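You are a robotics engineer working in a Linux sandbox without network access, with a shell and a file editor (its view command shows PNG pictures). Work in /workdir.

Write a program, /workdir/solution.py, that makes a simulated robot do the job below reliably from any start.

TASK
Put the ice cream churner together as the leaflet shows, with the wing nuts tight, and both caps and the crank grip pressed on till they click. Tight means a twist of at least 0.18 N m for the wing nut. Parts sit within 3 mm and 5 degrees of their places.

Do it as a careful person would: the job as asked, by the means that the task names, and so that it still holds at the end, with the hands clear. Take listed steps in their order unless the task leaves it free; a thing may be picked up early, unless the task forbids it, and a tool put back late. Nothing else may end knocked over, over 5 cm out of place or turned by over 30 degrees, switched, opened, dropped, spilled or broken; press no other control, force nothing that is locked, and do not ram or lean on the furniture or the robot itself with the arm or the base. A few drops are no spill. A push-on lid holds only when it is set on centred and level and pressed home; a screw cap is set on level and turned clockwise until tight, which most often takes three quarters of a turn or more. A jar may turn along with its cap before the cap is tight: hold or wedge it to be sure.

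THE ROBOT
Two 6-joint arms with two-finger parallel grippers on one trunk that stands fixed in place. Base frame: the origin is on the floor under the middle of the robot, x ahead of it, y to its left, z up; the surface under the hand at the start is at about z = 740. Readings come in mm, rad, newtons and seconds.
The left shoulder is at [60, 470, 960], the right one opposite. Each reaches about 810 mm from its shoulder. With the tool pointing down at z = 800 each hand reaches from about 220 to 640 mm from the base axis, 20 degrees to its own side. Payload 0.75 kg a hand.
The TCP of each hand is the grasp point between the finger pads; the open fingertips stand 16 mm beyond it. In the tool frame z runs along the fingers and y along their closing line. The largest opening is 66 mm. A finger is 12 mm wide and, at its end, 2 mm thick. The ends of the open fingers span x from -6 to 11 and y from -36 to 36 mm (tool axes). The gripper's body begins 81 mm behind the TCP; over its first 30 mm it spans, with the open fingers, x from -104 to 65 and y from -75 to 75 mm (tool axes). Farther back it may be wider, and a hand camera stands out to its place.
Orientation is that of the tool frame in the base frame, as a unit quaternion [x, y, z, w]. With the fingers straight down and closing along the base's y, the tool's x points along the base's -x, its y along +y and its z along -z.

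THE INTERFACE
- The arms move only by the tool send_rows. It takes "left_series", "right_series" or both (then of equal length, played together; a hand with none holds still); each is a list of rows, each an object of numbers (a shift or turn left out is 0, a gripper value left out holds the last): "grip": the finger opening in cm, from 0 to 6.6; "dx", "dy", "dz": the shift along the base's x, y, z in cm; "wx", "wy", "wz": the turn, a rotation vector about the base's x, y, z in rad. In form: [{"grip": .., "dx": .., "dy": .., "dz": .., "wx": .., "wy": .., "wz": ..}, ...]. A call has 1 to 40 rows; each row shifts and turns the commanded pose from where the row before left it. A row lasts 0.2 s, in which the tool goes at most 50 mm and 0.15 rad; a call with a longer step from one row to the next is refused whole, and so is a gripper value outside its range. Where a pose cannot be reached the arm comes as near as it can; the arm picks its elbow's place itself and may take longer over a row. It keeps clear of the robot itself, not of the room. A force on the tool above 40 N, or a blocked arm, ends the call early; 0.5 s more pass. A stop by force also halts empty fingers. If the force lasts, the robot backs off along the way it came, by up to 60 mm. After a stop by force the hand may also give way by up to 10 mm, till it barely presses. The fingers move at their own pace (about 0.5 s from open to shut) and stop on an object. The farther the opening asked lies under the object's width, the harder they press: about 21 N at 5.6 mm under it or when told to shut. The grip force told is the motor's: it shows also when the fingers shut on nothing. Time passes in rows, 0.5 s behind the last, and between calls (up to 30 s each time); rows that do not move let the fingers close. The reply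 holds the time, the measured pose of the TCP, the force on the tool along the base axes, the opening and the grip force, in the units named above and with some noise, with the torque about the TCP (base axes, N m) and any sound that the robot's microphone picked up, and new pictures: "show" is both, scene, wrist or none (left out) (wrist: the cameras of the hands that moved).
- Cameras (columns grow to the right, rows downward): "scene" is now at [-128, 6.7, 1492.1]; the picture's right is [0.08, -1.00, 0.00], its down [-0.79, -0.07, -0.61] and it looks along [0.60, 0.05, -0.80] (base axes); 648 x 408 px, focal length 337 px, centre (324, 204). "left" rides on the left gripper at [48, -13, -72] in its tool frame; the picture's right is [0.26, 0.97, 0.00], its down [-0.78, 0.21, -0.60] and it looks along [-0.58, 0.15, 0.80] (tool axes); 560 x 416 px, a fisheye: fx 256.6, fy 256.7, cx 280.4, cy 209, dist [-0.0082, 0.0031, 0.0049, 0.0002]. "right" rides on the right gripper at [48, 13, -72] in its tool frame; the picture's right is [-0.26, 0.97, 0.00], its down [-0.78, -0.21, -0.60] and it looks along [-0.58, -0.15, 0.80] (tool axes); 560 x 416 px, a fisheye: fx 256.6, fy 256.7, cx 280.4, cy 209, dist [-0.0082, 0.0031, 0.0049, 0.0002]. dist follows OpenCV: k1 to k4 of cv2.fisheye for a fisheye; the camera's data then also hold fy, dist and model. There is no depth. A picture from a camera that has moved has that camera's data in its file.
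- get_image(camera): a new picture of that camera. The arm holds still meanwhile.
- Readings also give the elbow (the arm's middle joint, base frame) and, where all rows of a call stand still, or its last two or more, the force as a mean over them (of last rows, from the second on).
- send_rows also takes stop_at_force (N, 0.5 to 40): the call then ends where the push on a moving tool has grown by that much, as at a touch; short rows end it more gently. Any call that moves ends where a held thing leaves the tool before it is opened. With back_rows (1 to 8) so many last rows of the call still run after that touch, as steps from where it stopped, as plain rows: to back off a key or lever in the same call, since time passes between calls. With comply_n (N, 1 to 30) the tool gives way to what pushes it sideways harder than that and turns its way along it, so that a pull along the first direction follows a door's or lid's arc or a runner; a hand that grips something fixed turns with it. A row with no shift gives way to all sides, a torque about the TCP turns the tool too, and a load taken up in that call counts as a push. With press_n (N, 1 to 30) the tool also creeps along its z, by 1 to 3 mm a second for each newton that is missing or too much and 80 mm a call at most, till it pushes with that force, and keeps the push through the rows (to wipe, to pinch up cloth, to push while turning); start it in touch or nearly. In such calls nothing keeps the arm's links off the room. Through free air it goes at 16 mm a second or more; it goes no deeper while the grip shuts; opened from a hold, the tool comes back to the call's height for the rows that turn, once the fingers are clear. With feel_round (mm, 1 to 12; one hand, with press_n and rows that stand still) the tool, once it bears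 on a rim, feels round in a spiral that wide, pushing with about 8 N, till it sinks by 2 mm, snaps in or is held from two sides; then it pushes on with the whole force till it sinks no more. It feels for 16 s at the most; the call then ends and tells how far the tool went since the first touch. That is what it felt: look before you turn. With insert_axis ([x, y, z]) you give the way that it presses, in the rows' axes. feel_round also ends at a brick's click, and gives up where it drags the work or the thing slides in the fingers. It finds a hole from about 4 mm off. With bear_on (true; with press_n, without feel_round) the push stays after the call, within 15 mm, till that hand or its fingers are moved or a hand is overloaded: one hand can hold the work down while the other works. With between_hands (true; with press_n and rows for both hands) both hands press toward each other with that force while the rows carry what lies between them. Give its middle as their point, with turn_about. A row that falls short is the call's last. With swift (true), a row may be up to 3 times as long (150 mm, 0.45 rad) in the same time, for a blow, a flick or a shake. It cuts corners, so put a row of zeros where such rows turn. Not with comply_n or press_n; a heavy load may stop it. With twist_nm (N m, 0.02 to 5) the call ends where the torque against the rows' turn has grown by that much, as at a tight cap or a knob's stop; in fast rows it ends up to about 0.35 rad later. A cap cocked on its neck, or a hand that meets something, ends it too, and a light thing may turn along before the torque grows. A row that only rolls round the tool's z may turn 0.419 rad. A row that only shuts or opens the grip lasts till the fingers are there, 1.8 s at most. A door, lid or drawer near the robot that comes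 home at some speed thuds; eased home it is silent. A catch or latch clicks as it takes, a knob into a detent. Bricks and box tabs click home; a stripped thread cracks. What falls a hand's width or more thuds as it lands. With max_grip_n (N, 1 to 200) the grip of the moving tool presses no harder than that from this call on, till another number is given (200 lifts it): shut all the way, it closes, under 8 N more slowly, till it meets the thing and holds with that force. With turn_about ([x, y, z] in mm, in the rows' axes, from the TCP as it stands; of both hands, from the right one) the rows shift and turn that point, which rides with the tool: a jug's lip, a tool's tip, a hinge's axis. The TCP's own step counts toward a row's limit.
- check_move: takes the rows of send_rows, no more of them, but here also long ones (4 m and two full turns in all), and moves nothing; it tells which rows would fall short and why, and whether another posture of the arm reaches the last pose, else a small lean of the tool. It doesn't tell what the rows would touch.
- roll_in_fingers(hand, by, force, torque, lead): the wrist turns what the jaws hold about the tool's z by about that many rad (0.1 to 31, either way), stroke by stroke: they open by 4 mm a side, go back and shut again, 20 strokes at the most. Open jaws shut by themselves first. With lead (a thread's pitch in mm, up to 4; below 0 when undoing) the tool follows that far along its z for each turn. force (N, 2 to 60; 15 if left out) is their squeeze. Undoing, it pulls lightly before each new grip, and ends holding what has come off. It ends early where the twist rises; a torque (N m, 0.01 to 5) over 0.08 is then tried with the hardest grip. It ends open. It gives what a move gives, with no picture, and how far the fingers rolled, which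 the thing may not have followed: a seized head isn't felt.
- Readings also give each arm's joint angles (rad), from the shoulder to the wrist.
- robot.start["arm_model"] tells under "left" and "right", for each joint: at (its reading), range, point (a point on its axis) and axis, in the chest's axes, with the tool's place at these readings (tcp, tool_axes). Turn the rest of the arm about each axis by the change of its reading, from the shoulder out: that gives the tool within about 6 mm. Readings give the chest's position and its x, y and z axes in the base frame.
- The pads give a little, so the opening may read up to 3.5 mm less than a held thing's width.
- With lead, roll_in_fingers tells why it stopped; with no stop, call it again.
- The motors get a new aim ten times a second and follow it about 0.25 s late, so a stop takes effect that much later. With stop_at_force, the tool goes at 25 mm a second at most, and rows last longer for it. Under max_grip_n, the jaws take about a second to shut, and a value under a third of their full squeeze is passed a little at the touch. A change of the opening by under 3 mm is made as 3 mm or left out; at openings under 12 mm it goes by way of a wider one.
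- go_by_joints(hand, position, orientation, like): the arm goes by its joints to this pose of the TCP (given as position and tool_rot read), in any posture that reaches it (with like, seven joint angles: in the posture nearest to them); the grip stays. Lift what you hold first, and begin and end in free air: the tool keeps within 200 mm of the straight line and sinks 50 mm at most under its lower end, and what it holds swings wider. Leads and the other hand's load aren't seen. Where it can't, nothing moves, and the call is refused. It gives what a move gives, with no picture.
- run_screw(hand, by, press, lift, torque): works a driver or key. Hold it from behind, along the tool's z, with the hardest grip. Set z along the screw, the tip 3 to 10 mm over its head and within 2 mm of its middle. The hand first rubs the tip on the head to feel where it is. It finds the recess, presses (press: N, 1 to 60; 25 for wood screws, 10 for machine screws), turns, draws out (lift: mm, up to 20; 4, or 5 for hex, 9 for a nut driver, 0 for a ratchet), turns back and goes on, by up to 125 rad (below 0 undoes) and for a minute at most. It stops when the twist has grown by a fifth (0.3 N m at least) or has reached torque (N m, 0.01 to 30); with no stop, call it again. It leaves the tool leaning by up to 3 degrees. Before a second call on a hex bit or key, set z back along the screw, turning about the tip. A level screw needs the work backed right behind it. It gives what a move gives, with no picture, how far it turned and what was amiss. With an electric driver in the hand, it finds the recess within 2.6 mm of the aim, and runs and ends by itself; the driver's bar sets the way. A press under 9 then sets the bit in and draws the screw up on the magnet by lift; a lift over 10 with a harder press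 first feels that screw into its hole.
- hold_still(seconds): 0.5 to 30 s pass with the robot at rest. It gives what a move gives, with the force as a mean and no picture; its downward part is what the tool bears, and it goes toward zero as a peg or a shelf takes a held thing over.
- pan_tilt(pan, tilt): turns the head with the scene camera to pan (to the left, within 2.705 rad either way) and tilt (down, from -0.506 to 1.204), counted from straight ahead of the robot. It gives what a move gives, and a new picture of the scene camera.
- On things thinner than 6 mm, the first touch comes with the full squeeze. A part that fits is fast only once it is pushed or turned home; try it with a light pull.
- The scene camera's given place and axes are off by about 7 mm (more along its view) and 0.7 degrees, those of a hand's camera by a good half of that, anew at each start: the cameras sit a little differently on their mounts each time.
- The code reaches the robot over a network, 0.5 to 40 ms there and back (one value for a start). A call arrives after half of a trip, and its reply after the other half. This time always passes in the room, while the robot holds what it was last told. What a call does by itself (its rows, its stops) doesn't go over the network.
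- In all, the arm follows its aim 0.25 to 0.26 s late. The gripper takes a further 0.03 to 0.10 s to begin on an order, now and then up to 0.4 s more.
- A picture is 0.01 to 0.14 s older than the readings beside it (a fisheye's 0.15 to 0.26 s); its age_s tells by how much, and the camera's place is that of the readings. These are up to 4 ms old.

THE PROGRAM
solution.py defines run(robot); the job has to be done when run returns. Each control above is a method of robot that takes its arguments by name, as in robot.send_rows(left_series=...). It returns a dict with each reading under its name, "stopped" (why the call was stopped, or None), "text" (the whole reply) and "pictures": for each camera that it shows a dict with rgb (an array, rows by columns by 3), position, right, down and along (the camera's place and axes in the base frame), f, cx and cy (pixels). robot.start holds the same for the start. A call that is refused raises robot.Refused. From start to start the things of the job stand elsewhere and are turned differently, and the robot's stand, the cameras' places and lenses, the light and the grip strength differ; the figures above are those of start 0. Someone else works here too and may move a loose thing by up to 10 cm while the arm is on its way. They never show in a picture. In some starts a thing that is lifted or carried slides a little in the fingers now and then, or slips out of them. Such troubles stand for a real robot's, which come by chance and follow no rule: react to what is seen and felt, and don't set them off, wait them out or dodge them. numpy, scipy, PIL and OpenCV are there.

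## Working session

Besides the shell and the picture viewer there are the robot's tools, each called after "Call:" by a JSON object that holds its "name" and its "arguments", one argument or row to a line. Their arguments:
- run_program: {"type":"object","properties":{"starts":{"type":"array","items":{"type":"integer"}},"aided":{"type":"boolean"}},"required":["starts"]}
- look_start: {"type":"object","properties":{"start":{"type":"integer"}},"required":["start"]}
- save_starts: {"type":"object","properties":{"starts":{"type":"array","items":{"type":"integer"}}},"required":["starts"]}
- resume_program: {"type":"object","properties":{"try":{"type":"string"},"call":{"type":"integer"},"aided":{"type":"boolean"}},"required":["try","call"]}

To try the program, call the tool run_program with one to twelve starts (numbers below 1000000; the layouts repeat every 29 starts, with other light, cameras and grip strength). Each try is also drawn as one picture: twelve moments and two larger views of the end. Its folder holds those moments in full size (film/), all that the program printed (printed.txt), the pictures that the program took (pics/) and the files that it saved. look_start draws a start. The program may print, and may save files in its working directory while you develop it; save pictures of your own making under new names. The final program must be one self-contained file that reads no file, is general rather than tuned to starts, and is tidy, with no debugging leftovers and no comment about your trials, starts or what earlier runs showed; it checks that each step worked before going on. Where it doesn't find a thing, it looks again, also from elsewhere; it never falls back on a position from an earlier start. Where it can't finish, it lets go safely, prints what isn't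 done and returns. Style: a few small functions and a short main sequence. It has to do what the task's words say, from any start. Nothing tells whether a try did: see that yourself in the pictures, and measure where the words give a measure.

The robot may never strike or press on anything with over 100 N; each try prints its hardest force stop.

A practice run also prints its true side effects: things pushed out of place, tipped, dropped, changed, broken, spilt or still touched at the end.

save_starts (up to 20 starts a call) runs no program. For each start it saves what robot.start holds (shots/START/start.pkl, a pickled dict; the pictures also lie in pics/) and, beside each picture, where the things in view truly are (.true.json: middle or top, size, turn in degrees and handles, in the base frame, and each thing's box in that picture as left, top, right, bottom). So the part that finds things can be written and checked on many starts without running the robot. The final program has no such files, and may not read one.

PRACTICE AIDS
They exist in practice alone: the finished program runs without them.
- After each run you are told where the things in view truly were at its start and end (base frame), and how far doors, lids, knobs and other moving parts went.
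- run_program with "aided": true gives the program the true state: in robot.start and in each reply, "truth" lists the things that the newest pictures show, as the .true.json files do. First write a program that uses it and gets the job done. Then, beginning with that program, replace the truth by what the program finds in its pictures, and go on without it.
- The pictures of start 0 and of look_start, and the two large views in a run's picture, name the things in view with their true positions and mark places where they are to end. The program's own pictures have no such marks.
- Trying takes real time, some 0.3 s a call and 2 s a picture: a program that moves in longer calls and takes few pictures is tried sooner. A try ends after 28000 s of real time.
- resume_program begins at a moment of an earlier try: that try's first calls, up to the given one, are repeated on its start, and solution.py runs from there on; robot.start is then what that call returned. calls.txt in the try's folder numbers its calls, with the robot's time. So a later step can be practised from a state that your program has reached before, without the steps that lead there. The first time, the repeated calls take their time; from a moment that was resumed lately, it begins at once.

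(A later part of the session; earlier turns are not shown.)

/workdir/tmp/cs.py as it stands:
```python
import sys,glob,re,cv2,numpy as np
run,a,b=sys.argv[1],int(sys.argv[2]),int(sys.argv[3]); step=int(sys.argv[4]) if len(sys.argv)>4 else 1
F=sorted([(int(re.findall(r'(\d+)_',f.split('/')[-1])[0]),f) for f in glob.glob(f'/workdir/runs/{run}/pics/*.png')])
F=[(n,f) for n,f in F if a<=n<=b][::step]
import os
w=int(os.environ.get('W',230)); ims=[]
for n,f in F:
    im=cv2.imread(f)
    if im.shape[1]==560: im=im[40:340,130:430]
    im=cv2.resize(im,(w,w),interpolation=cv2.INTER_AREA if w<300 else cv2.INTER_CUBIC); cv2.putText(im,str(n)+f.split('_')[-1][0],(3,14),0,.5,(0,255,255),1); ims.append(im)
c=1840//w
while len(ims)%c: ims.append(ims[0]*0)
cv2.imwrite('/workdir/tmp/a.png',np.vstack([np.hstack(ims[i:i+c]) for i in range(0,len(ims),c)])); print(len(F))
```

Call:
{"name": "run_program", "arguments": {
  "starts": [65,66,67,68,69,70]
}}

```text
start 65: the program ran to its end; ended at 3168 s after 1266 calls; force stops 0; side effects: none; picture: runs/072_start65/film.png
truly, at the start (base frame, mm): churn tub middle [414.0, 119.0, 823.0], turned -110.0 degrees; cold pack middle [665.0, 562.0, 789.0], turned 65.0 degrees; cold pack middle [592.0, 260.0, 789.0], turned 64.0 degrees; cold pack middle [695.0, 390.0, 789.0], turned 151.0 degrees; cold pack middle [363.0, 670.0, 789.0], turned 74.0 degrees; churn can middle [473.0, 502.0, 797.0], turned -95.0 degrees; churn dasher middle [349.0, 542.0, 826.0], turned 97.0 degrees; churn lid middle [439.0, 334.0, 753.0], turned -21.0 degrees; churn bridge middle [596.0, -139.0, 767.0], turned -153.0 degrees; small gear middle [637.0, 81.0, 750.0], turned -72.0 degrees; large gear middle [332.0, -124.0, 754.0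], turned 69.0 degrees; wing nut middle [395.0, -292.0, 746.0], turned -132.0 degrees; wing nut middle [570.0, 70.0, 746.0], turned 170.0 degrees; white shaft cap middle [459.0, -70.0, 748.0], turned 2.0 degrees; black axle cap middle [256.0, 51.0, 748.0], turned -37.0 degrees; wooden crank grip middle [279.0, -235.0, 749.0], turned -119.0 degrees
truly, at the end (base frame, mm): churn tub middle [303.0, -40.0, 823.0], turned -29.0 degrees; cold pack middle [318.0, -88.0, 801.0], turned -73.0 degrees; cold pack middle [354.0, -25.0, 801.0], turned 16.0 degrees; cold pack middle [253.0, -53.0, 801.0], turned -163.0 degrees; cold pack middle [292.0, 12.0, 801.0], turned 102.0 degrees; churn can middle [303.0, -40.0, 809.0], turned -67.0 degrees; churn dasher middle [303.0, -40.0, 842.0], turned -29.0 degrees; churn lid middle [302.0, -39.0, 873.0], turned -175.0 degrees; churn bridge middle [315.0, -16.0, 908.0], turned 151.0 degrees; small gear middle [303.0, -40.0, 907.0], turned -35.0 degrees; large gear middle [330.0, 9.0, 912.0], turned 154.0 degrees; wing nut middle [224.0, 4.0, 907.0], turned -173.0 degrees; wing nut middle [382.0, -83.0, 907.0], turned 8.0 degrees; white shaft cap middle [303.0, -40.0, 927.0], turned -4.0 degrees; black axle cap middle [329.0, 9.0, 926.0], turned -156.0 degrees; wooden crank grip middle [304.0, 22.0, 928.0], turned -177.0 degrees
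11.0 [-0.33  0.49 10.79 -0.09  0.07  0.24] [-1.2, 0.4, -1.0]
  HEARD 1185  snap
  press (14,) [-0.5  -0.78 -0.96 -0.16  0.38  0.05] True
  churner 0.49 [ 2.47 -1.1   0.06 -0.   -0.01  3.1 ] 
  see 1189 grip 0.74 [ 1.02  0.14 -0.27 -0.02  0.03  0.  ]
STATE 1189 real 2982 s cpu 387 s rss 420
carry 1189 black cap left 0.34 [550.49 368.99 748.  ]
  see 1194 black cap 0.63 [ 2.16  0.96 -0.37 -0.   -0.01  0.  ]
  shut 16.8 17.6 [-0.68  0.73 -1.12] 32.6
  hold 1201 0.73 [ 0.27  0.62 -1.08  0.37  0.52 -0.13] 16.8
  hold 1203 0.61 [-1.02  0.37 -0.15 -0.05 -0.08 -0.12] 16.8
  hold 1205 0.56 [ 0.11 -0.04 -0.1  -0.05 -0.09 -0.19] 16.8
  hold 1207 0.59 [ 0.09 -0.06 -0.1  -0.05 -0.08  0.  ] 16.8
  churner 0.38 [-0.46  0.31 -0.24  0.01 -0.   -0.03] 
  see 1207 bridge 0.62 [-2.5   1.3   0.86  0.06 -0.01 -2.67]
  hold 1211 0.62 [-1.13  0.56 -0.07 -0.01  0.01 -0.1 ] 16.8
  over 12 [-0.55  1.15 11.79  0.09 -0.27 -0.14]
  sink 1.0 [-1.07 -0.54  1.46  0.04  0.16 -0.16] [-0.7, 1.6, -0.9]
  HEARD 1214  snap
  press (14,) [-0.82 -0.25  0.24 -0.07  0.28  0.02] True
  churner 0.46 [ 0.15 -0.08 -0.08  0.01 -0.    0.24] 
  see 1218 black cap 0.54 [ 0.16 -0.3  -0.8   0.02  0.03 -0.  ]
STATE 1218 real 3037 s cpu 390 s rss 420
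carry 1218 white cap right 0.93 [460.94 -67.81 748.  ]
  see 1222 white cap 0.63 [-0.98 -0.49 -0.05 -0.    0.01  0.  ]
  shut 13.9 15 [0.45 0.51 0.87] 33.0
  hold 1229 0.77 [ 0.49  0.01 -0.03  0.03  0.02  0.  ] 13.9
  hold 1231 0.77 [0.04 0.01 0.04 0.02 0.01 0.09] 13.9
  hold 1233 0.72 [-0.07  0.01 -0.06  0.03  0.02  0.01] 13.9
  hold 1235 0.65 [ 0.04 -0.   -0.02  0.03  0.02 -0.04] 13.9
  churner 0.45 [-0.82 -1.35 -0.55 -0.01 -0.03  0.06] 
  see 1235 bridge 0.65 [ 0.21 -0.05 -0.15 -1.44  0.86  0.1 ]
  hold 1240 0.67 [-0.   -0.01 -0.04  0.03  0.02 -0.14] 13.9
  over 13 [ 0.8  -0.71 12.14  0.08  0.05  0.  ]
  sink 1.0 [ 0.17 -0.32  1.88 -0.08  0.05 -0.  ] [-0.9, -0.3, 0.6]
  press (14,) [ 0.08 -0.35  1.91 -0.1  -0.04  0.06] False
  press (20,) [-0.12 -0.46  1.89 -0.18 -0.1   0.14] False
  churner 0.49 [-0.52 -0.07 -0.1  -0.    0.    0.05] 
  see 1248 white cap 0.68 [ 0.   -0.34  0.41  0.    0.01  0.  ]
STATE 1248 real 3105 s cpu 392 s rss 420
  churner 0.43 [ 0.3  -0.43 -0.3   0.01  0.   -0.04] 
  see 1254 white cap 0.63 [ 0.49 -0.78  1.26 -0.07  0.21  0.01]
  press (20,) [ 1.26 -0.89  0.81 -0.44  0.04 -0.13] False
  HEARD 1262  snap
  press (28,) [ 0.89 -1.34 -0.46 -0.36 -0.02 -0.13] True
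STATE 1264 real 3136 s cpu 394 s rss 420
The churner is put together. @ 1266

start 66: the program ran to its end; ended at 2233 s after 996 calls; force stops 0; side effects: none; picture: runs/072_start66/film.png
truly, at the start (base frame, mm): churn tub middle [421.0, 41.0, 823.0], turned 179.0 degrees; cold pack middle [608.0, 540.0, 789.0], turned -13.0 degrees; cold pack middle [616.0, 402.0, 789.0], turned -91.0 degrees; cold pack middle [483.0, 354.0, 789.0], turned 8.0 degrees; cold pack middle [340.0, 407.0, 789.0], turned 21.0 degrees; churn can middle [480.0, 547.0, 797.0], turned 169.0 degrees; churn dasher middle [451.0, 205.0, 826.0], turned -69.0 degrees; churn lid middle [588.0, 220.0, 753.0], turned -68.0 degrees; churn bridge middle [616.0, -294.0, 766.0], turned -20.0 degrees; small gear middle [433.0, -306.0, 750.0], turned 50.0 degrees; large gear middle [627.0, 59.0, 754.0], turned 174.0 degrees; wing nut middle [556.0, -34.0, 746.0], turned -59.0 degrees; wing nut middle [431.0, -113.0, 746.0], turned 45.0 degrees; white shaft cap middle [367.0, -98.0, 748.0], turned -79.0 degrees; black axle cap middle [337.0, -269.0, 748.0], turned 174.0 degrees; wooden crank grip middle [354.0, -171.0, 749.0], turned -177.0 degrees
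truly, at the end (base frame, mm): churn tub middle [355.0, -73.0, 823.0], turned 143.0 degrees; cold pack middle [305.0, -81.0, 801.0], turned -170.0 degrees; cold pack middle [363.0, -123.0, 801.0], turned -82.0 degrees; cold pack middle [350.0, -21.0, 801.0], turned 96.0 degrees; cold pack middle [407.0, -65.0, 801.0], turned 9.0 degrees; churn can middle [355.0, -72.0, 809.0], turned -171.0 degrees; churn dasher middle [355.0, -72.0, 842.0], turned -38.0 degrees; churn lid middle [355.0, -73.0, 874.0], turned -121.0 degrees; churn bridge middle [339.0, -93.0, 908.0], turned -37.0 degrees; small gear middle [355.0, -72.0, 907.0], turned -123.0 degrees; large gear middle [321.0, -117.0, 912.0], turned -39.0 degrees; white shaft cap middle [355.0, -72.0, 927.0], turned -16.0 degrees; black axle cap middle [322.0, -117.0, 926.0], turned -20.0 degrees; wooden crank grip middle [344.0, -135.0, 928.0], turned 172.0 degrees
3] [-1.7, -2.5, -2.2]
  HEARD 915  snap
  press (14,) [ 0.55 -1.74 -1.7  -0.18  0.2  -0.34] True
  churner 0.5 [ 0.81  0.04 -0.08  0.    0.01 -1.45] 
  see 919 grip 0.68 [ 0.1  -0.43 -0.63  0.02  0.04  0.  ]
STATE 919 real 2136 s cpu 190 s rss 421
carry 919 black cap right 0.29 [ 336.71 -267.03  748.  ]
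  see 922 black cap 0.7 [ 0.53  0.27  0.25 -0.01 -0.03  0.  ]
  shut 16.7 17.6 [-0.21 -0.02 -0.31] 25.8
  hold 931 0.65 [-0.27  0.76 -0.07 -0.01 -0.01  0.29] 16.7
  hold 934 0.6 [-0.01  0.06  0.08  0.02 -0.02  0.03] 16.7
  hold 936 0.62 [ 0.03 -0.15  0.08 -0.01 -0.05 -0.25] 16.7
  hold 938 0.64 [ 0.01  0.06  0.03  0.01  0.   -0.42] 16.7
  churner 0.48 [-0.93  0.45 -0.16  0.01 -0.    0.19] 
  see 938 bridge 0.69 [-0.22  0.49 -2.22  0.23 -0.22  1.27]
  hold 942 0.67 [-0.01  0.04 -0.22  0.   -0.02  0.06] 16.7
  over 12 [-0.74  0.01 11.19  0.08  0.19  0.01]
  sink 1.0 [ 0.72 -0.09  2.01 -0.06  0.05 -0.1 ] [1.4, 2.8, 3.5]
  press (14,) [ 0.64 -0.07  1.9   0.1   0.03  0.01] False
  HEARD 946  snap
  press (20,) [ 0.14 -0.45  0.92 -0.08  0.13 -0.1 ] True
  churner 0.57 [ 0.07 -0.09 -0.05 -0.01 -0.01  0.03] 
  see 950 black cap 0.65 [-0.04 -0.3   0.08 -0.   -0.01  0.  ]
STATE 950 real 2206 s cpu 193 s rss 421
carry 950 white cap right 0.29 [ 479.55 -371.29  748.2 ]
  see 954 white cap 0.78 [-0.42 -0.2   0.25 -0.    0.02 -0.  ]
  shut 13.9 15 [ 0.66 -0.04  0.49] 26.2
  hold 961 0.61 [ 0.66 -0.25 -0.03 -0.05  0.04 -0.03] 13.9
  hold 964 0.66 [-0.   -0.01 -0.04  0.02 -0.07 -0.12] 13.9
  hold 966 0.7 [-0.01 -0.01  0.01  0.01 -0.04 -0.08] 13.9
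  hold 968 0.65 [-0.06 -0.02  0.01  0.01  0.03 -0.14] 13.9
  churner 0.5 [-0.52  0.2   0.04  0.01 -0.    0.13] 
  see 968 bridge 0.65 [-0.8   0.42  0.44 -0.58  0.51  0.05]
  hold 971 0.68 [ 0.04  0.03  0.03  0.01  0.01 -0.14] 13.9
  over 13 [-0.01 -0.18 10.9  -0.15  0.13 -0.15]
  sink 1.0 [ 0.7  -0.58  3.61  0.08 -0.07 -0.23] [-3.4, -4.2, 0.2]
  press (14,) [ 0.85 -0.71  3.78  0.02 -0.11 -0.24] False
  press (20,) [ 0.86 -0.78  3.49 -0.13  0.01 -0.25] False
  churner 0.53 [ 0.25  0.02  0.04  0.01  0.01 -0.08] 
  see 979 white cap 0.54 [-0.48 -0.53  1.06  0.    0.    0.  ]
STATE 979 real 2290 s cpu 196 s rss 421
  churner 0.49 [-0.1   0.12  0.16  0.    0.    0.04] 
  see 985 white cap 0.64 [ 0.65  0.06  1.63  0.35 -0.39 -0.01]
  press (20,) [ 0.95 -0.92  0.02 -0.2  -0.1   0.03] False
  HEARD 991  snap
  press (28,) [ 1.23 -0.84 -1.16 -0.2  -0.11  0.02] True
STATE 993 real 2328 s cpu 197 s rss 421
The churner is put together. @ 996

start 67: the program ran to its end; ended at 2520 s after 1118 calls; force stops 0; side effects: none; picture: runs/072_start67/film.png
truly, at the start (base frame, mm): churn tub middle [432.0, -54.0, 823.0], turned -87.0 degrees; cold pack middle [496.0, 380.0, 789.0], turned -11.0 degrees; cold pack middle [443.0, 156.0, 789.0], turned -85.0 degrees; cold pack middle [591.0, -36.0, 789.0], turned 173.0 degrees; cold pack middle [283.0, -25.0, 789.0], turned -157.0 degrees; churn can middle [337.0, 398.0, 797.0], turned -14.0 degrees; churn dasher middle [575.0, 129.0, 826.0], turned 163.0 degrees; churn lid middle [325.0, 217.0, 753.0], turned 94.0 degrees; churn bridge middle [475.0, -367.0, 759.0], turned 93.0 degrees; small gear middle [572.0, -162.0, 750.0], turned -3.0 degrees; large gear middle [346.0, -241.0, 754.0], turned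 168.0 degrees; wing nut middle [551.0, -219.0, 746.0], turned 172.0 degrees; wing nut middle [259.0, -188.0, 746.0], turned -102.0 degrees; white shaft cap middle [259.0, -273.0, 748.0], turned 109.0 degrees; black axle cap middle [325.0, -393.0, 748.0], turned 180.0 degrees; wooden crank grip middle [260.0, -111.0, 749.0], turned -82.0 degrees
truly, at the end (base frame, mm): churn tub middle [327.0, -57.0, 823.0], turned -43.0 degrees; cold pack middle [325.0, -5.0, 801.0], turned 92.0 degrees; cold pack middle [276.0, -58.0, 801.0], turned -178.0 degrees; cold pack middle [380.0, -53.0, 801.0], turned 3.0 degrees; cold pack middle [330.0, -109.0, 801.0], turned -88.0 degrees; churn can middle [328.0, -57.0, 809.0], turned 80.0 degrees; churn dasher middle [328.0, -57.0, 842.0], turned 138.0 degrees; churn lid middle [328.0, -57.0, 875.0], turned 168.0 degrees; churn bridge middle [346.0, -38.0, 908.0], turned 137.0 degrees; small gear middle [328.0, -57.0, 907.0], turned 48.0 degrees; large gear middle [366.0, -17.0, 912.0], turned 138.0 degrees; wing nut middle [394.0, -118.0, 907.0], turned 167.0 degrees; wing nut middle [261.0, 4.0, 907.0], turned -5.0 degrees; white shaft cap middle [328.0, -57.0, 927.0], turned -90.0 degrees; black axle cap middle [366.0, -16.0, 926.0], turned 78.0 degrees; wooden crank grip middle [344.0, 3.0, 928.0], turned 137.0 degrees
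1032  snap
  press (14,) [-1.12 -0.33 -1.07 -0.2   0.21  0.07] True
  churner 0.57 [-0.05 -0.35  0.03 -0.   -0.01  0.21] 
  see 1036 grip 0.61 [-0.07 -0.3  -0.16  0.01  0.01  0.  ]
STATE 1036 real 2409 s cpu 260 s rss 445
carry 1036 black cap right 0.38 [ 329.41 -392.99  748.  ]
  see 1040 black cap 0.71 [ 0.13  0.28  0.62 -0.01 -0.03  0.  ]
  shut 16.8 17.6 [-0.28 -0.33 -0.65] 29.8
  hold 1048 0.72 [-0.33 -0.07  0.03 -0.02 -0.01  0.15] 16.8
  hold 1050 0.71 [-0.05  0.01  0.11  0.01  0.02  0.33] 16.8
  hold 1052 0.76 [ 0.01 -0.04 -0.04 -0.02  0.   -0.19] 16.8
  hold 1054 0.77 [ 0.01 -0.    0.01 -0.02 -0.   -0.03] 16.8
  churner 0.6 [ 0.78 -0.25 -0.16  0.02  0.01  0.1 ] 
  see 1054 bridge 0.7 [ 0.06  0.07  0.13  0.21 -0.07 -0.11]
  hold 1060 0.71 [ 0.01  0.05 -0.02  0.03 -0.   -0.19] 16.8
  over 12 [ 0.32 -0.39 10.05 -0.05  0.22 -0.32]
  sink 1.0 [-0.27  0.1   1.67  0.09  0.17  0.04] [-3.4, -3.9, -2.8]
  press (14,) [-0.21  0.08  1.57  0.08  0.17  0.04] False
  press (20,) [-0.08 -0.01  1.39  0.22  0.06  0.03] False
  churner 0.59 [-0.22  0.08 -0.05  0.    0.01 -0.02] 
  see 1068 black cap 0.74 [-0.04  0.48  0.76 -0.02 -0.01 -0.  ]
STATE 1068 real 2483 s cpu 263 s rss 445
  churner 0.51 [-0.6   0.1  -0.01  0.02  0.   -0.06] 
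  see 1075 black cap 0.69 [-0.46  0.08  0.13  0.37 -0.04  0.  ]
  press (20,) [ 0.1   0.84 -0.69  0.13  0.2   0.01] False
  HEARD 1081  snap
  press (28,) [-0.    0.27 -1.78  0.27  0.1  -0.01] True
STATE 1083 real 2526 s cpu 265 s rss 445
carry 1083 white cap right 0.32 [ 263.26 -274.18  748.  ]
  see 1087 white cap 0.75 [ 0.58  0.97  0.1   0.   -0.    0.  ]
  shut 13.9 15 [-0.08 -0.64  0.44] 30.0
  hold 1095 0.78 [-0.48 -1.13  0.03 -0.07  0.08 -0.52] 13.9
  hold 1098 0.65 [ 0.07  0.01 -0.06  0.02 -0.07  0.19] 13.9
  hold 1100 0.7 [-0.07 -0.04 -0.05  0.01 -0.04  0.08] 13.9
  hold 1102 0.6 [ 0.06  0.04 -0.07  0.02 -0.04  0.08] 13.9
  churner 0.57 [ 0.12  0.18 -0.09 -0.01 -0.01 -0.01] 
  see 1102 bridge 0.71 [-0.24  0.26 -0.01 -0.65  0.52 -0.14]
  hold 1107 0.62 [ 0.    0.06 -0.03  0.02 -0.05  0.06] 13.9
  over 13 [ 0.7  -0.5  11.59 -0.06  0.05  0.09]
  sink 1.0 [ 1.28 -0.02  2.3   0.14 -0.1  -0.18] [2.1, 3.7, 1.9]
  press (14,) [ 1.05 -0.47  2.17 -0.04  0.12 -0.3 ] False
  HEARD 1111  snap
  press (20,) [ 0.35 -0.78  1.16 -0.17  0.22 -0.18] True
  churner 0.58 [ 0.19  0.08 -0.01  0.01  0.    0.08] 
  see 1115 white cap 0.71 [ 0.2  -0.12  0.56 -0.01 -0.02 -0.  ]
STATE 1115 real 2607 s cpu 267 s rss 445
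The churner is put together. @ 1118

start 68: the program ran to its end; ended at 2390 s after 1026 calls; force stops 0; side effects: none; picture: runs/072_start68/film.png
truly, at the start (base frame, mm): churn tub middle [437.0, -128.0, 823.0], turned -90.0 degrees; cold pack middle [372.0, 352.0, 789.0], turned 145.0 degrees; cold pack middle [689.0, 146.0, 789.0], turned 104.0 degrees; cold pack middle [667.0, 314.0, 789.0], turned 119.0 degrees; cold pack middle [564.0, 79.0, 789.0], turned 80.0 degrees; churn can middle [472.0, 188.0, 797.0], turned 167.0 degrees; churn dasher middle [430.0, 72.0, 826.0], turned 104.0 degrees; churn lid middle [275.0, 22.0, 753.0], turned 3.0 degrees; churn bridge middle [477.0, -554.0, 759.0], turned -3.0 degrees; small gear middle [300.0, -77.0, 750.0], turned 30.0 degrees; large gear middle [295.0, -456.0, 754.0], turned -97.0 degrees; wing nut middle [319.0, -615.0, 746.0], turned 6.0 degrees; wing nut middle [295.0, -254.0, 746.0], turned 126.0 degrees; white shaft cap middle [451.0, -308.0, 748.0], turned 83.0 degrees; black axle cap middle [559.0, -268.0, 748.0], turned -156.0 degrees; wooden crank grip middle [329.0, -347.0, 749.0], turned 106.0 degrees
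truly, at the end (base frame, mm): churn tub middle [320.0, -45.0, 823.0], turned -35.0 degrees; cold pack middle [311.0, 6.0, 801.0], turned 99.0 degrees; cold pack middle [268.0, -53.0, 801.0], turned -171.0 degrees; cold pack middle [371.0, -34.0, 801.0], turned 10.0 degrees; cold pack middle [328.0, -95.0, 801.0], turned -80.0 degrees; churn can middle [319.0, -44.0, 809.0], turned 130.0 degrees; churn dasher middle [320.0, -45.0, 842.0], turned 54.0 degrees; churn lid middle [319.0, -45.0, 875.0], turned -51.0 degrees; churn bridge middle [305.0, -66.0, 908.0], turned -35.0 degrees; small gear middle [320.0, -45.0, 907.0], turned 51.0 degrees; large gear middle [288.0, -90.0, 912.0], turned -33.0 degrees; wing nut middle [393.0, -96.0, 907.0], turned 161.0 degrees; wing nut middle [246.0, 7.0, 907.0], turned -170.0 degrees; white shaft cap middle [320.0, -45.0, 927.0], turned -146.0 degrees; black axle cap middle [288.0, -90.0, 926.0], turned 157.0 degrees; wooden crank grip middle [312.0, -106.0, 928.0], turned 175.0 degrees
61.62 -262.86  748.  ]
  see 934 black cap 0.74 [ 0.07 -0.25  0.76 -0.01  0.02  0.  ]
  shut 16.7 17.6 [-0.22 -0.48 -1.19] 33.0
  hold 942 0.73 [ 1.15 -0.23  0.12 -0.03  0.03 -0.56] 16.7
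  hold 946 0.74 [ 0.01  0.02  0.1   0.01 -0.02 -0.17] 16.7
  hold 948 0.72 [ 0.01 -0.06  0.07 -0.01 -0.    0.06] 16.7
  hold 950 0.73 [ 0.01  0.05 -0.06 -0.   -0.02 -0.22] 16.7
  churner 0.48 [-0.95 -0.18 -0.24  0.01 -0.01 -0.68] 
  see 950 bridge 0.76 [ 0.09 -0.14 -0.2   0.03 -0.02 -0.05]
  hold 953 0.74 [-0.02  0.01 -0.13  0.   -0.02 -0.07] 16.7
  over 12 [ 0.23 -0.23 10.84 -0.12 -0.02 -0.26]
  sink 1.0 [ 0.77 -0.34  1.69 -0.2  -0.14 -0.11] [-1.1, -1.3, 0.4]
  press (14,) [ 0.84 -0.07  1.72 -0.02 -0.22 -0.12] False
  press (20,) [ 0.5  -0.57  1.79 -0.18 -0.11 -0.12] False
  churner 0.47 [-1.16  0.14 -0.09 -0.01 -0.01  1.5 ] 
  see 961 black cap 0.67 [-0.11  0.61  0.91  0.01  0.02 -0.  ]
STATE 961 real 2334 s cpu 200 s rss 435
  churner 0.45 [ 0.92  0.12 -0.19  0.02 -0.01 -1.35] 
  see 967 black cap 0.72 [-0.61 -0.03 -0.31 -0.06  0.86  0.01]
  press (20,) [-0.57  0.11 -0.11 -0.19  0.13 -0.06] False
  HEARD 976  snap
  press (28,) [-0.76 -0.03 -1.11 -0.24  0.22 -0.19] True
STATE 978 real 2371 s cpu 202 s rss 435
carry 978 white cap right 0.3 [ 453.44 -303.43  748.  ]
  see 982 white cap 0.75 [ 1.08 -0.1   0.38 -0.02  0.01  0.  ]
  shut 13.9 15 [ 0.45 -0.14 -0.03] 33.2
  hold 990 0.69 [ 0.24 -0.42  0.09 -0.   -0.   -0.17] 13.9
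  hold 993 0.69 [-0.04 -0.06  0.04 -0.09  0.03 -0.08] 13.9
  hold 995 0.68 [-0.01 -0.04  0.04 -0.02  0.01 -0.18] 13.9
  hold 997 0.6 [-0.01  0.    0.06 -0.04  0.   -0.14] 13.9
  churner 0.45 [ 0.9   0.65 -0.17  0.01  0.01 -0.11] 
  see 997 bridge 0.67 [ 0.16 -0.3   0.04 -0.47  0.33 -0.  ]
  hold 1001 0.64 [-0.03 -0.01  0.02  0.01 -0.01 -0.18] 13.9
  over 13 [ 0.43  0.2  12.18 -0.12  0.04 -0.35]
  sink 1.0 [-0.12 -0.42  3.38 -0.06 -0.   -0.04] [1.9, 2.4, 1.4]
  press (14,) [-0.44 -0.66  3.06 -0.22  0.15 -0.03] False
  press (20,) [-0.36 -0.57  3.06 -0.23  0.11  0.06] False
  churner 0.44 [ 0.11  0.06 -0.04  0.01 -0.01 -0.05] 
  see 1009 white cap 0.53 [-0.33  0.41  1.5   0.04 -0.02  0.  ]
STATE 1009 real 2451 s cpu 205 s rss 435
  churner 0.48 [-0.64 -0.87 -0.16 -0.   -0.01  0.1 ] 
  see 1015 white cap 0.67 [-1.17 -0.91  0.83  0.53 -0.08  0.02]
  press (20,) [ 0.96 -0.53 -0.18 -0.21 -0.26  0.08] False
  HEARD 1021  snap
  press (28,) [ 1.05 -1.04 -1.23 -0.38 -0.3   0.09] True
STATE 1023 real 2489 s cpu 207 s rss 435
The churner is put together. @ 1026

start 69: the program ran to its end; ended at 2550 s after 1036 calls; force stops 1, the hardest at 40 N; side effects: none; picture: runs/072_start69/film.png
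truly, at the start (base frame, mm): churn tub middle [436.0, 220.0, 823.0], turned -91.0 degrees; cold pack middle [464.0, 637.0, 789.0], turned -108.0 degrees; cold pack middle [694.0, 505.0, 789.0], turned 71.0 degrees; cold pack middle [582.0, 504.0, 789.0], turned 52.0 degrees; cold pack middle [486.0, 723.0, 789.0], turned 78.0 degrees; churn can middle [302.0, 451.0, 797.0], turned -173.0 degrees; churn dasher middle [485.0, 395.0, 826.0], turned 12.0 degrees; churn lid middle [270.0, 180.0, 753.0], turned -143.0 degrees; churn bridge middle [592.0, 186.0, 759.0], turned -93.0 degrees; small gear middle [535.0, -237.0, 750.0], turned -48.0 degrees; large gear middle [413.0, -141.0, 754.0], turned 167.0 degrees; wing nut middle [450.0, -6.0, 746.0], turned -175.0 degrees; wing nut middle [595.0, 23.0, 746.0], turned -91.0 degrees; white shaft cap middle [277.0, -216.0, 748.0], turned 14.0 degrees; black axle cap middle [321.0, -261.0, 748.0], turned 95.0 degrees; wooden crank grip middle [317.0, -90.0, 749.0], turned 179.0 degrees
truly, at the end (base frame, mm): churn tub middle [337.0, 50.0, 823.0], turned -140.0 degrees; cold pack middle [286.0, 54.0, 801.0], turned 176.0 degrees; cold pack middle [333.0, -1.0, 801.0], turned -95.0 degrees; cold pack middle [388.0, 42.0, 801.0], turned -6.0 degrees; cold pack middle [340.0, 101.0, 801.0], turned 86.0 degrees; churn can middle [337.0, 50.0, 809.0], turned -51.0 degrees; churn dasher middle [337.0, 49.0, 842.0], turned 45.0 degrees; churn lid middle [337.0, 49.0, 876.0], turned -14.0 degrees; churn bridge middle [354.0, 30.0, 908.0], turned 40.0 degrees; small gear middle [337.0, 49.0, 907.0], turned 46.0 degrees; large gear middle [373.0, 7.0, 912.0], turned 38.0 degrees; wing nut middle [269.0, -9.0, 907.0],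 turned 179.0 degrees; wing nut middle [406.0, 108.0, 907.0], turned 87.0 degrees; white shaft cap middle [337.0, 49.0, 927.0], turned -78.0 degrees; black axle cap middle [373.0, 7.0, 926.0], turned -94.0 degrees; wooden crank grip middle [396.0, 25.0, 928.0], turned -124.0 degrees
  0.03]
  hold 964 0.83 [-0.02  0.   -0.01 -0.    0.04 -5.7 ] 17.6
  over 24 [ 0.11 -1.25 22.73 -0.13 -0.09 -5.43]
  sink 11.0 [ 0.57 -0.25 11.04 -0.05  0.31 -0.33] [-0.7, 0.1, -0.6]
  HEARD 967  snap
stops so far: 1, the hardest at 40 N
  press (14,) [ 0.73 -0.33 -1.04 -0.23  0.18 -0.16] True
  churner 0.54 [ 0.31  0.36  0.01 -0.   -0.01 -1.17] 
  see 971 grip 0.67 [ 0.08  0.36 -0.03 -0.   -0.02 -0.  ]
STATE 971 real 2392 s cpu 218 s rss 408
carry 971 black cap right 0.46 [ 317.1  -261.28  748.  ]
  see 974 black cap 0.61 [ 0.81  0.52  0.62  0.   -0.03  0.  ]
  shut 16.9 17.6 [ 0.78  0.67 -0.  ] 32.8
  hold 982 0.75 [-0.95 -0.45  0.03 -0.02  0.02  0.14] 16.9
  hold 985 0.65 [-0.01  0.   -0.08  0.04 -0.01  0.17] 16.9
  hold 987 0.68 [ 0.01 -0.04  0.1   0.02 -0.03 -0.09] 16.9
  hold 989 0.72 [ 0.03  0.   -0.1   0.   -0.01 -0.07] 16.9
  churner 0.42 [ 0.1  -0.48 -0.43 -0.01  0.01 -0.59] 
  see 989 bridge 0.75 [-0.8  -1.45 -0.21 -0.27 -0.36  1.78]
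  hold 995 0.72 [-0.03  0.01 -0.09  0.01 -0.02  0.21] 16.9
  over 12 [ 0.58 -0.76 11.68 -0.11 -0.06  0.1 ]
  sink 1.0 [ 0.95  0.06  1.5   0.11 -0.16  0.03] [3.6, 4.3, 1.6]
  press (14,) [ 0.53 -0.48  1.39 -0.23  0.16 -0.09] False
  HEARD 999  snap
stops so far: 1, the hardest at 40 N
  press (20,) [ 0.62 -0.09  0.29 -0.31  0.21 -0.22] True
  churner 0.51 [ 0.35  0.03 -0.11  0.01  0.   -0.04] 
  see 1003 black cap 0.73 [ 0.15 -0.22  0.02 -0.01  0.    0.  ]
STATE 1003 real 2466 s cpu 221 s rss 408
carry 1003 white cap right 0.54 [ 273.36 -216.58  748.  ]
  see 1007 white cap 0.67 [ 0.27  0.53  0.45 -0.01 -0.    0.  ]
  shut 14.0 15 [0.89 0.45 0.82] 32.7
  hold 1014 0.74 [-0.64 -0.49 -0.    0.    0.06 -0.14] 14.0
  hold 1016 0.69 [ 0.   -0.02 -0.04  0.05  0.    0.14] 14.0
  hold 1018 0.75 [0.   0.03 0.08 0.08 0.02 0.47] 14.0
  hold 1020 0.66 [-0.02 -0.   -0.1   0.   -0.   -0.23] 14.0
  churner 0.42 [-0.44 -0.93 -0.1  -0.03  0.02  0.34] 
  see 1020 bridge 0.81 [ 0.59  0.71 -0.36 -0.08 -0.13 -0.36]
  hold 1025 0.65 [ 0.01 -0.03 -0.03  0.02 -0.    0.42] 14.0
  over 13 [ 0.06  0.46 13.64  0.09 -0.23  0.28]
  sink 1.0 [0.41 0.42 3.41 0.2  0.11 0.04] [0.5, 1.4, 0.5]
  press (14,) [ 0.27 -0.48  3.   -0.02  0.19 -0.03] False
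  HEARD 1029  snap
stops so far: 1, the hardest at 40 N
  press (20,) [-0.12 -0.78  1.83 -0.15  0.28 -0.02] True
  churner 0.4 [ 0.62  1.21 -0.2   0.    0.   -0.36] 
  see 1033 white cap 0.64 [-0.78 -1.76  1.   -0.    0.02  0.  ]
STATE 1033 real 2549 s cpu 224 s rss 408
The churner is put together. @ 1036

start 70: the program ran to its end; ended at 1865 s after 809 calls; force stops 0; side effects: none; picture: runs/072_start70/film.png
truly, at the start (base frame, mm): churn tub middle [428.0, 1.0, 823.0], turned -81.0 degrees; cold pack middle [618.0, 412.0, 789.0], turned -33.0 degrees; cold pack middle [476.0, 270.0, 789.0], turned 111.0 degrees; cold pack middle [417.0, 386.0, 789.0], turned 8.0 degrees; cold pack middle [623.0, 237.0, 789.0], turned 11.0 degrees; churn can middle [272.0, 267.0, 797.0], turned -88.0 degrees; churn dasher middle [313.0, 406.0, 826.0], turned -71.0 degrees; churn lid middle [270.0, 142.0, 753.0], turned 7.0 degrees; churn bridge middle [542.0, -240.0, 768.0], turned -93.0 degrees; small gear middle [568.0, 21.0, 750.0], turned -38.0 degrees; large gear middle [454.0, -447.0, 754.0], turned 150.0 degrees; wing nut middle [397.0, -147.0, 746.0], turned 76.0 degrees; wing nut middle [311.0, -140.0, 746.0], turned -9.0 degrees; white shaft cap middle [197.0, -366.0, 748.0], turned -25.0 degrees; black axle cap middle [244.0, -168.0, 748.0], turned 77.0 degrees; wooden crank grip middle [421.0, -281.0, 749.0], turned -169.0 degrees
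truly, at the end (base frame, mm): churn tub middle [292.0, -27.0, 823.0], turned -34.0 degrees; cold pack middle [301.0, -78.0, 801.0], turned -79.0 degrees; cold pack middle [241.0, -35.0, 801.0], turned -171.0 degrees; cold pack middle [283.0, 23.0, 801.0], turned 101.0 degrees; cold pack middle [343.0, -15.0, 801.0], turned 12.0 degrees; churn can middle [292.0, -27.0, 809.0], turned 118.0 degrees; churn dasher middle [293.0, -28.0, 842.0], turned 146.0 degrees; churn lid middle [292.0, -28.0, 874.0], turned 104.0 degrees; churn bridge middle [278.0, -49.0, 908.0], turned -34.0 degrees; small gear middle [293.0, -28.0, 907.0], turned -36.0 degrees; large gear middle [262.0, -73.0, 912.0], turned -34.0 degrees; wing nut middle [367.0, -77.0, 907.0], turned -4.0 degrees; wing nut middle [218.0, 24.0, 907.0], turned 26.0 degrees; white shaft cap middle [293.0, -28.0, 927.0], turned -91.0 degrees; black axle cap middle [262.0, -73.0, 926.0], turned -73.0 degrees; wooden crank grip middle [286.0, -89.0, 928.0], turned -180.0 degrees
rner 0.54 [ 0.67  0.15  1.45 -0.03 -0.08  0.15] 
  see 735 large gear 0.64 [-0.29  0.16  1.56 -0.03 -0.23 -0.07]
  crank [-44.38 -20.77  65.92 -30.1  -18.95] -12.61 -34.93
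  see 735 large gear 0.65 [ 0.02 -0.01  0.    0.01 -0.12  0.01]
  hold 739 0.92 [-0.2   0.05 -0.05  0.08  0.18  3.36] 17.4
  over 24 [-0.39 -0.6  21.21 -0.21  0.26  3.37]
  sink 11.0 [ 0.07 -0.67  9.63  0.33  0.44 -0.51] [0.0, -2.2, -1.0]
  HEARD 742  snap
  press (14,) [ 0.53 -0.4  -0.51  0.59  0.74 -0.52] True
  churner 0.51 [-1.19  0.15 -0.01  0.    0.01  0.18] 
  see 746 grip 0.76 [ 0.73  0.05 -0.15  0.06  0.03 -0.  ]
STATE 746 real 1902 s cpu 161 s rss 385
carry 746 black cap right 0.77 [ 243.82 -171.93  748.  ]
  see 749 black cap 0.86 [-0.07 -0.01  0.18  0.   -0.01  0.  ]
  shut 16.6 17.6 [ 0.57 -0.14  0.95] 32.9
  hold 758 0.71 [ 0.44  0.63  0.78  0.21 -0.08 -0.36] 16.6
  hold 761 0.73 [-0.    0.    0.11  0.01 -0.03  0.09] 16.6
  hold 763 0.71 [ 0.02 -0.05  0.01  0.01 -0.03 -0.05] 16.6
  hold 765 0.68 [ 0.02 -0.02 -0.05  0.01 -0.02 -0.07] 16.6
  churner 0.5 [-0.35 -0.66 -0.15  0.01 -0.01 -0.38] 
  see 765 bridge 0.68 [-0.    0.16 -0.21  0.07  0.16  0.09]
  hold 769 0.66 [ 0.03 -0.01 -0.01  0.01 -0.02 -0.11] 16.6
  over 12 [ 0.51 -1.05 10.75 -0.27  0.05 -0.58]
  sink 1.0 [ 0.45 -0.19  1.34 -0.24 -0.06 -0.4 ] [-0.3, 1.3, 0.3]
  HEARD 772  snap
  press (14,) [ 0.05 -0.34  0.35  0.05  0.23 -0.28] True
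  churner 0.54 [ 0.24  0.11 -0.06  0.    0.01 -0.02] 
  see 776 black cap 0.8 [ 0.1  -0.02  0.07  0.02 -0.01 -0.  ]
STATE 776 real 1964 s cpu 164 s rss 385
carry 776 white cap right 1.21 [ 195.09 -369.46  748.  ]
  see 780 white cap 0.64 [-0.05 -0.16 -0.01 -0.01  0.   -0.  ]
  shut 13.8 15 [-0.15  0.25 -0.14] 33.3
  hold 789 0.64 [-0.11  0.22 -0.02  0.12  0.19 -0.05] 13.8
  hold 791 0.78 [ 0.07 -0.09  0.05  0.05  0.03 -0.14] 13.8
  hold 793 0.71 [-0.04  0.   -0.16  0.02  0.01 -0.25] 13.8
  hold 795 0.66 [-0.03  0.01 -0.02  0.05  0.04 -0.3 ] 13.8
  churner 0.5 [ 0.34 -0.75 -0.49  0.03 -0.02 -0.04] 
  see 795 bridge 0.7 [ 0.08 -0.27 -0.16 -0.24  0.18 -0.01]
  hold 800 0.66 [-0.02  0.03  0.    0.04  0.03  0.2 ] 13.8
  over 13 [ 0.04 -0.84 12.93 -0.23  0.12  0.24]
  sink 1.0 [ 0.23 -0.32  2.12 -0.06  0.13 -0.13] [1.6, 1.7, 1.1]
  HEARD 803  snap
  press (14,) [-0.61 -0.13  0.93 -0.2  -0.03  0.17] True
  churner 0.49 [-0.22  0.61 -0.15  0.01  0.01  0.14] 
  see 807 white cap 0.63 [-0.21 -0.77  0.9  -0.01  0.04  0.  ]
STATE 807 real 2031 s cpu 167 s rss 385
The churner is put together. @ 809
```

```bash
cd /workdir; cp -r src tmp/src_072; for d in runs/072*; do echo "== $d"; grep "Trying again" $d/printed.txt | cut -c1-200; grep "proof" $d/printed.txt | cut -c1-140; done
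```

```text
== runs/072_start65
Trying again: the large gear is not where it was. @ 42
Trying again: the pack is not seen in the fingers. @ 214
Trying again: the pack is not seen in the fingers. @ 309
Trying again: stopped in row 8 (right hand): the held thing left the tool; the commanded pose is now the measured one. @ 662
Trying again: the small gear lies otherwise than thought. @ 1055
  proof -0.8 -0.16 stopped in row 4 (left hand): the torque grew by the amount asked; the commanded pose is now the measured one
  proof 1.27 -0.11 stopped in row 4 (right hand): the torque grew by the amount asked; the commanded pose is now the measured one
== runs/072_start66
Trying again: the pack does not go home. @ 161
  proof 1.52 -0.13 stopped in row 3 (right hand): the torque grew by the amount asked; the commanded pose is now the measured one
  proof -1.39 -0.06 stopped in row 4 (right hand): the torque grew by the amount asked; the commanded pose is now the measured one
== runs/072_start67
Trying again: the fingers missed the nut. @ 433
Trying again: the nut is not where it was. @ 439
Trying again: the nut sits askew in the fingers. @ 487
Trying again: the nut sits askew in the fingers. @ 508
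Trying again: the nut sits askew in the fingers. @ 526
Trying again: the nut sits askew in the fingers. @ 545
Trying again: the nut sits askew in the fingers. @ 564
Trying again: the nut sits askew in the fingers. @ 757
  proof 1.59 -0.08 stopped in row 4 (right hand): the torque grew by the amount asked; the commanded pose is now the measured one
  proof -0.51 -0.12 stopped in row 4 (left hand): the torque grew by the amount asked; the commanded pose is now the measured one
== runs/072_start68
Trying again: stopped in row 4 (left hand): the held thing left the tool; the commanded pose is now the measured one. @ 201
  proof 1.68 -0.01 stopped in row 4 (right hand): the torque grew by the amount asked; the commanded pose is now the measured one
  proof -0.86 -0.11 stopped in row 4 (left hand): the torque grew by the amount asked; the commanded pose is now the measured one
== runs/072_start69
Trying again: the nut sits askew in the fingers. @ 564
Trying again: the nut sits askew in the fingers. @ 587
Trying again: the nut is not where it was. @ 596
Trying again: the fingers missed the nut. @ 643
Trying again: the nut is not where it was. @ 649
  proof 1.67 0.09 stopped in row 5 (right hand): the torque grew by the amount asked; the commanded pose is now the measured one
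  proof 1.35 -0.17 stopped in row 4 (left hand): the torque grew by the amount asked; the commanded pose is now the measured one
== runs/072_start70
Trying again: the small gear lies otherwise than thought. @ 642
  proof 1.59 -0.14 stopped in row 4 (right hand): the torque grew by the amount asked; the commanded pose is now the measured one
  proof -1.19 -0.18 stopped in row 4 (left hand): the torque grew by the amount asked; the commanded pose is now the measured one
```

View /workdir/runs/072_start66/film.png

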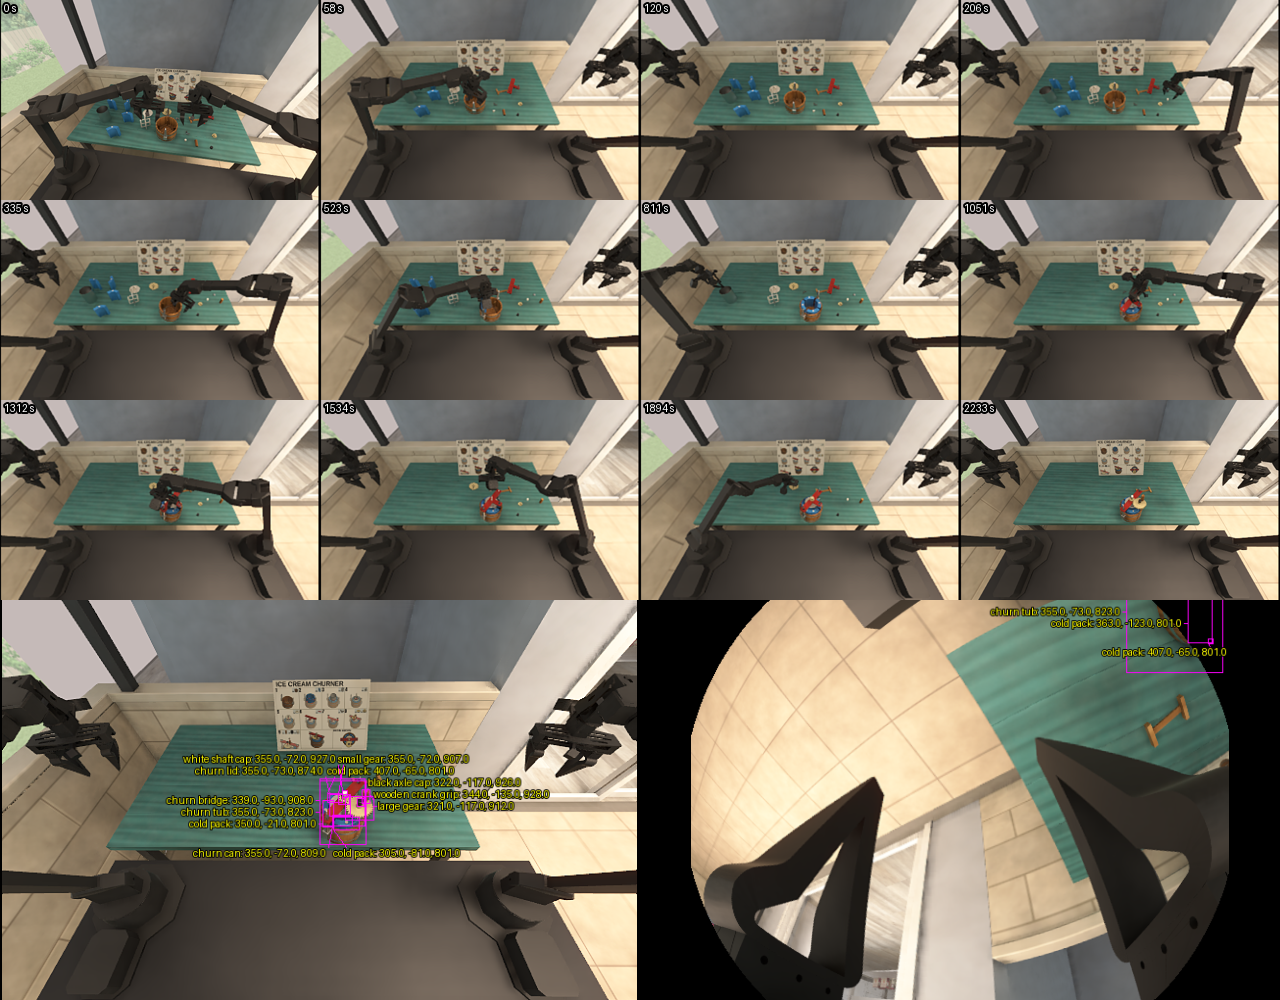

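```bash
cd /workdir; ls runs/072_start66/pics/*.png | tail -3; W=300 python3 tmp/cs.py 072_start66 1005 1100; grep -n "stops so far" runs/072_start69/printed.txt | head -2; grep -n -B8 -A3 "askew" runs/072_start67/printed.txt | cut -c1-150 | head -90
```

```text
runs/072_start66/pics/993_right.png
runs/072_start66/pics/996_right.png
runs/072_start66/pics/998_right.png
12
296:stops so far: 1, the hardest at 40 N
466:stops so far: 1, the hardest at 40 N
241-  churner 0.46 [-0.21  0.23  0.26  0.01 -0.   -0.6 ] 
242-stock [('large gear', 0.69), ('small gear', 0.63), ('rest', 0.64), ('grip', 0.65), ('white cap', 0.55), ('black cap', 0.61), ('nut', 0.54)]
243-  found nut 0.48 [ 637.4  -492.95  746.12] 1.7
244-STATE 476 real 1178 s cpu 186 s rss 445
245-carry 476 nut right 16.27 [ 554.78 -219.13  746.16]
246-  see 479 nut 0.61 [ 0.61 -0.97 -0.21 -0.01 -0.02  1.71]
247-  shut 32.7 34.0 [0.27 0.15 0.29] 30.4
248-  hold 487 0.72 [ 0.18 -0.51 -0.51  0.36  1.19 -0.33] 32.7
249:Trying again: the nut sits askew in the fingers. @ 487
250-STATE 495 real 1219 s cpu 190 s rss 445
251-carry 495 nut right 16.27 [ 555.49 -219.66  746.16]
252-  see 498 nut 0.69 [ -1.45   0.24  -0.21  -1.49 -10.31   0.24]
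253-  shut 32.3 34.0 [ 0.86  0.22 -0.21] 29.9
254-  hold 508 0.73 [  0.34   0.1   -0.15  -2.23 -10.81   0.65] 32.3
255:Trying again: the nut sits askew in the fingers. @ 508
256-STATE 516 real 1246 s cpu 195 s rss 445
257-carry 516 nut right 16.28 [ 554.99 -218.46  746.16]
258-  see 519 nut 0.69 [-0.21 -0.03 -0.27 -1.6  -9.76  0.6 ]
259-  shut 32.3 34.0 [-0.35  0.41 -0.51] 30.0
260-  hold 526 0.71 [ -0.28  -0.42  -0.47  -1.95 -10.49   3.66] 32.3
261:Trying again: the nut sits askew in the fingers. @ 526
262-STATE 534 real 1270 s cpu 199 s rss 445
263-carry 534 nut right 16.27 [ 555.31 -219.64  746.16]
264-  see 537 nut 0.68 [ -0.76   0.02  -0.19  -1.76 -10.14   0.7 ]
265-  shut 32.3 34.0 [-0.91 -0.16 -0.34] 30.0
266-  hold 545 0.72 [  0.04  -0.18  -0.36  -1.81 -10.18   2.6 ] 32.3
267:Trying again: the nut sits askew in the fingers. @ 545
268-STATE 553 real 1296 s cpu 203 s rss 445
269-carry 553 nut right 16.27 [ 555.   -220.93  746.16]
270-  see 556 nut 0.69 [ -0.32   0.48  -0.18  -1.92 -10.39   0.99]
271-  shut 32.3 34.0 [ 0.42 -0.97 -0.13] 29.8
272-  hold 564 0.73 [ -0.45  -0.4   -0.14  -1.89 -10.32   1.09] 32.3
273:Trying again: the nut sits askew in the fingers. @ 564
274-STATE 572 real 1323 s cpu 207 s rss 445
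275-carry 572 nut right 16.28 [ 555.94 -219.48  746.16]
276-  see 575 nut 0.66 [-0.24  0.32 -0.35 -1.89 -9.99  1.07]
--
351-  stroke -1.56 1.52 12.2 -0.16 0.31
352-  proof 1.59 -0.08 stopped in row 4 (right hand): the torque grew by the amount asked; the commanded pose is now the measured one
353-  churner 0.66 [ 0.97 -1.24  0.02 -0.01  0.03 -0.43] 
354-STATE 745 real 1768 s cpu 230 s rss 445
355-carry 745 nut right 16.41 [ 637.4  -492.95  746.16]
356-  see 749 nut 0.63 [  0.66   0.07  -0.15 -10.52   1.18   0.89]
357-  shut 32.3 34.0 [ 0.34 -0.18 -0.82] 30.2
358-  hold 757 0.55 [-0.12 -0.07 -0.45 -9.51  1.9   1.8 ] 32.3
359:Trying again: the nut sits askew in the fingers. @ 757
360-STATE 765 real 1791 s cpu 233 s rss 445
361-carry 765 nut right 16.41 [ 637.36 -492.52  746.16]
362-  see 768 nut 0.65 [ -0.18  -0.    -0.29 -10.03   1.19   1.32]
```

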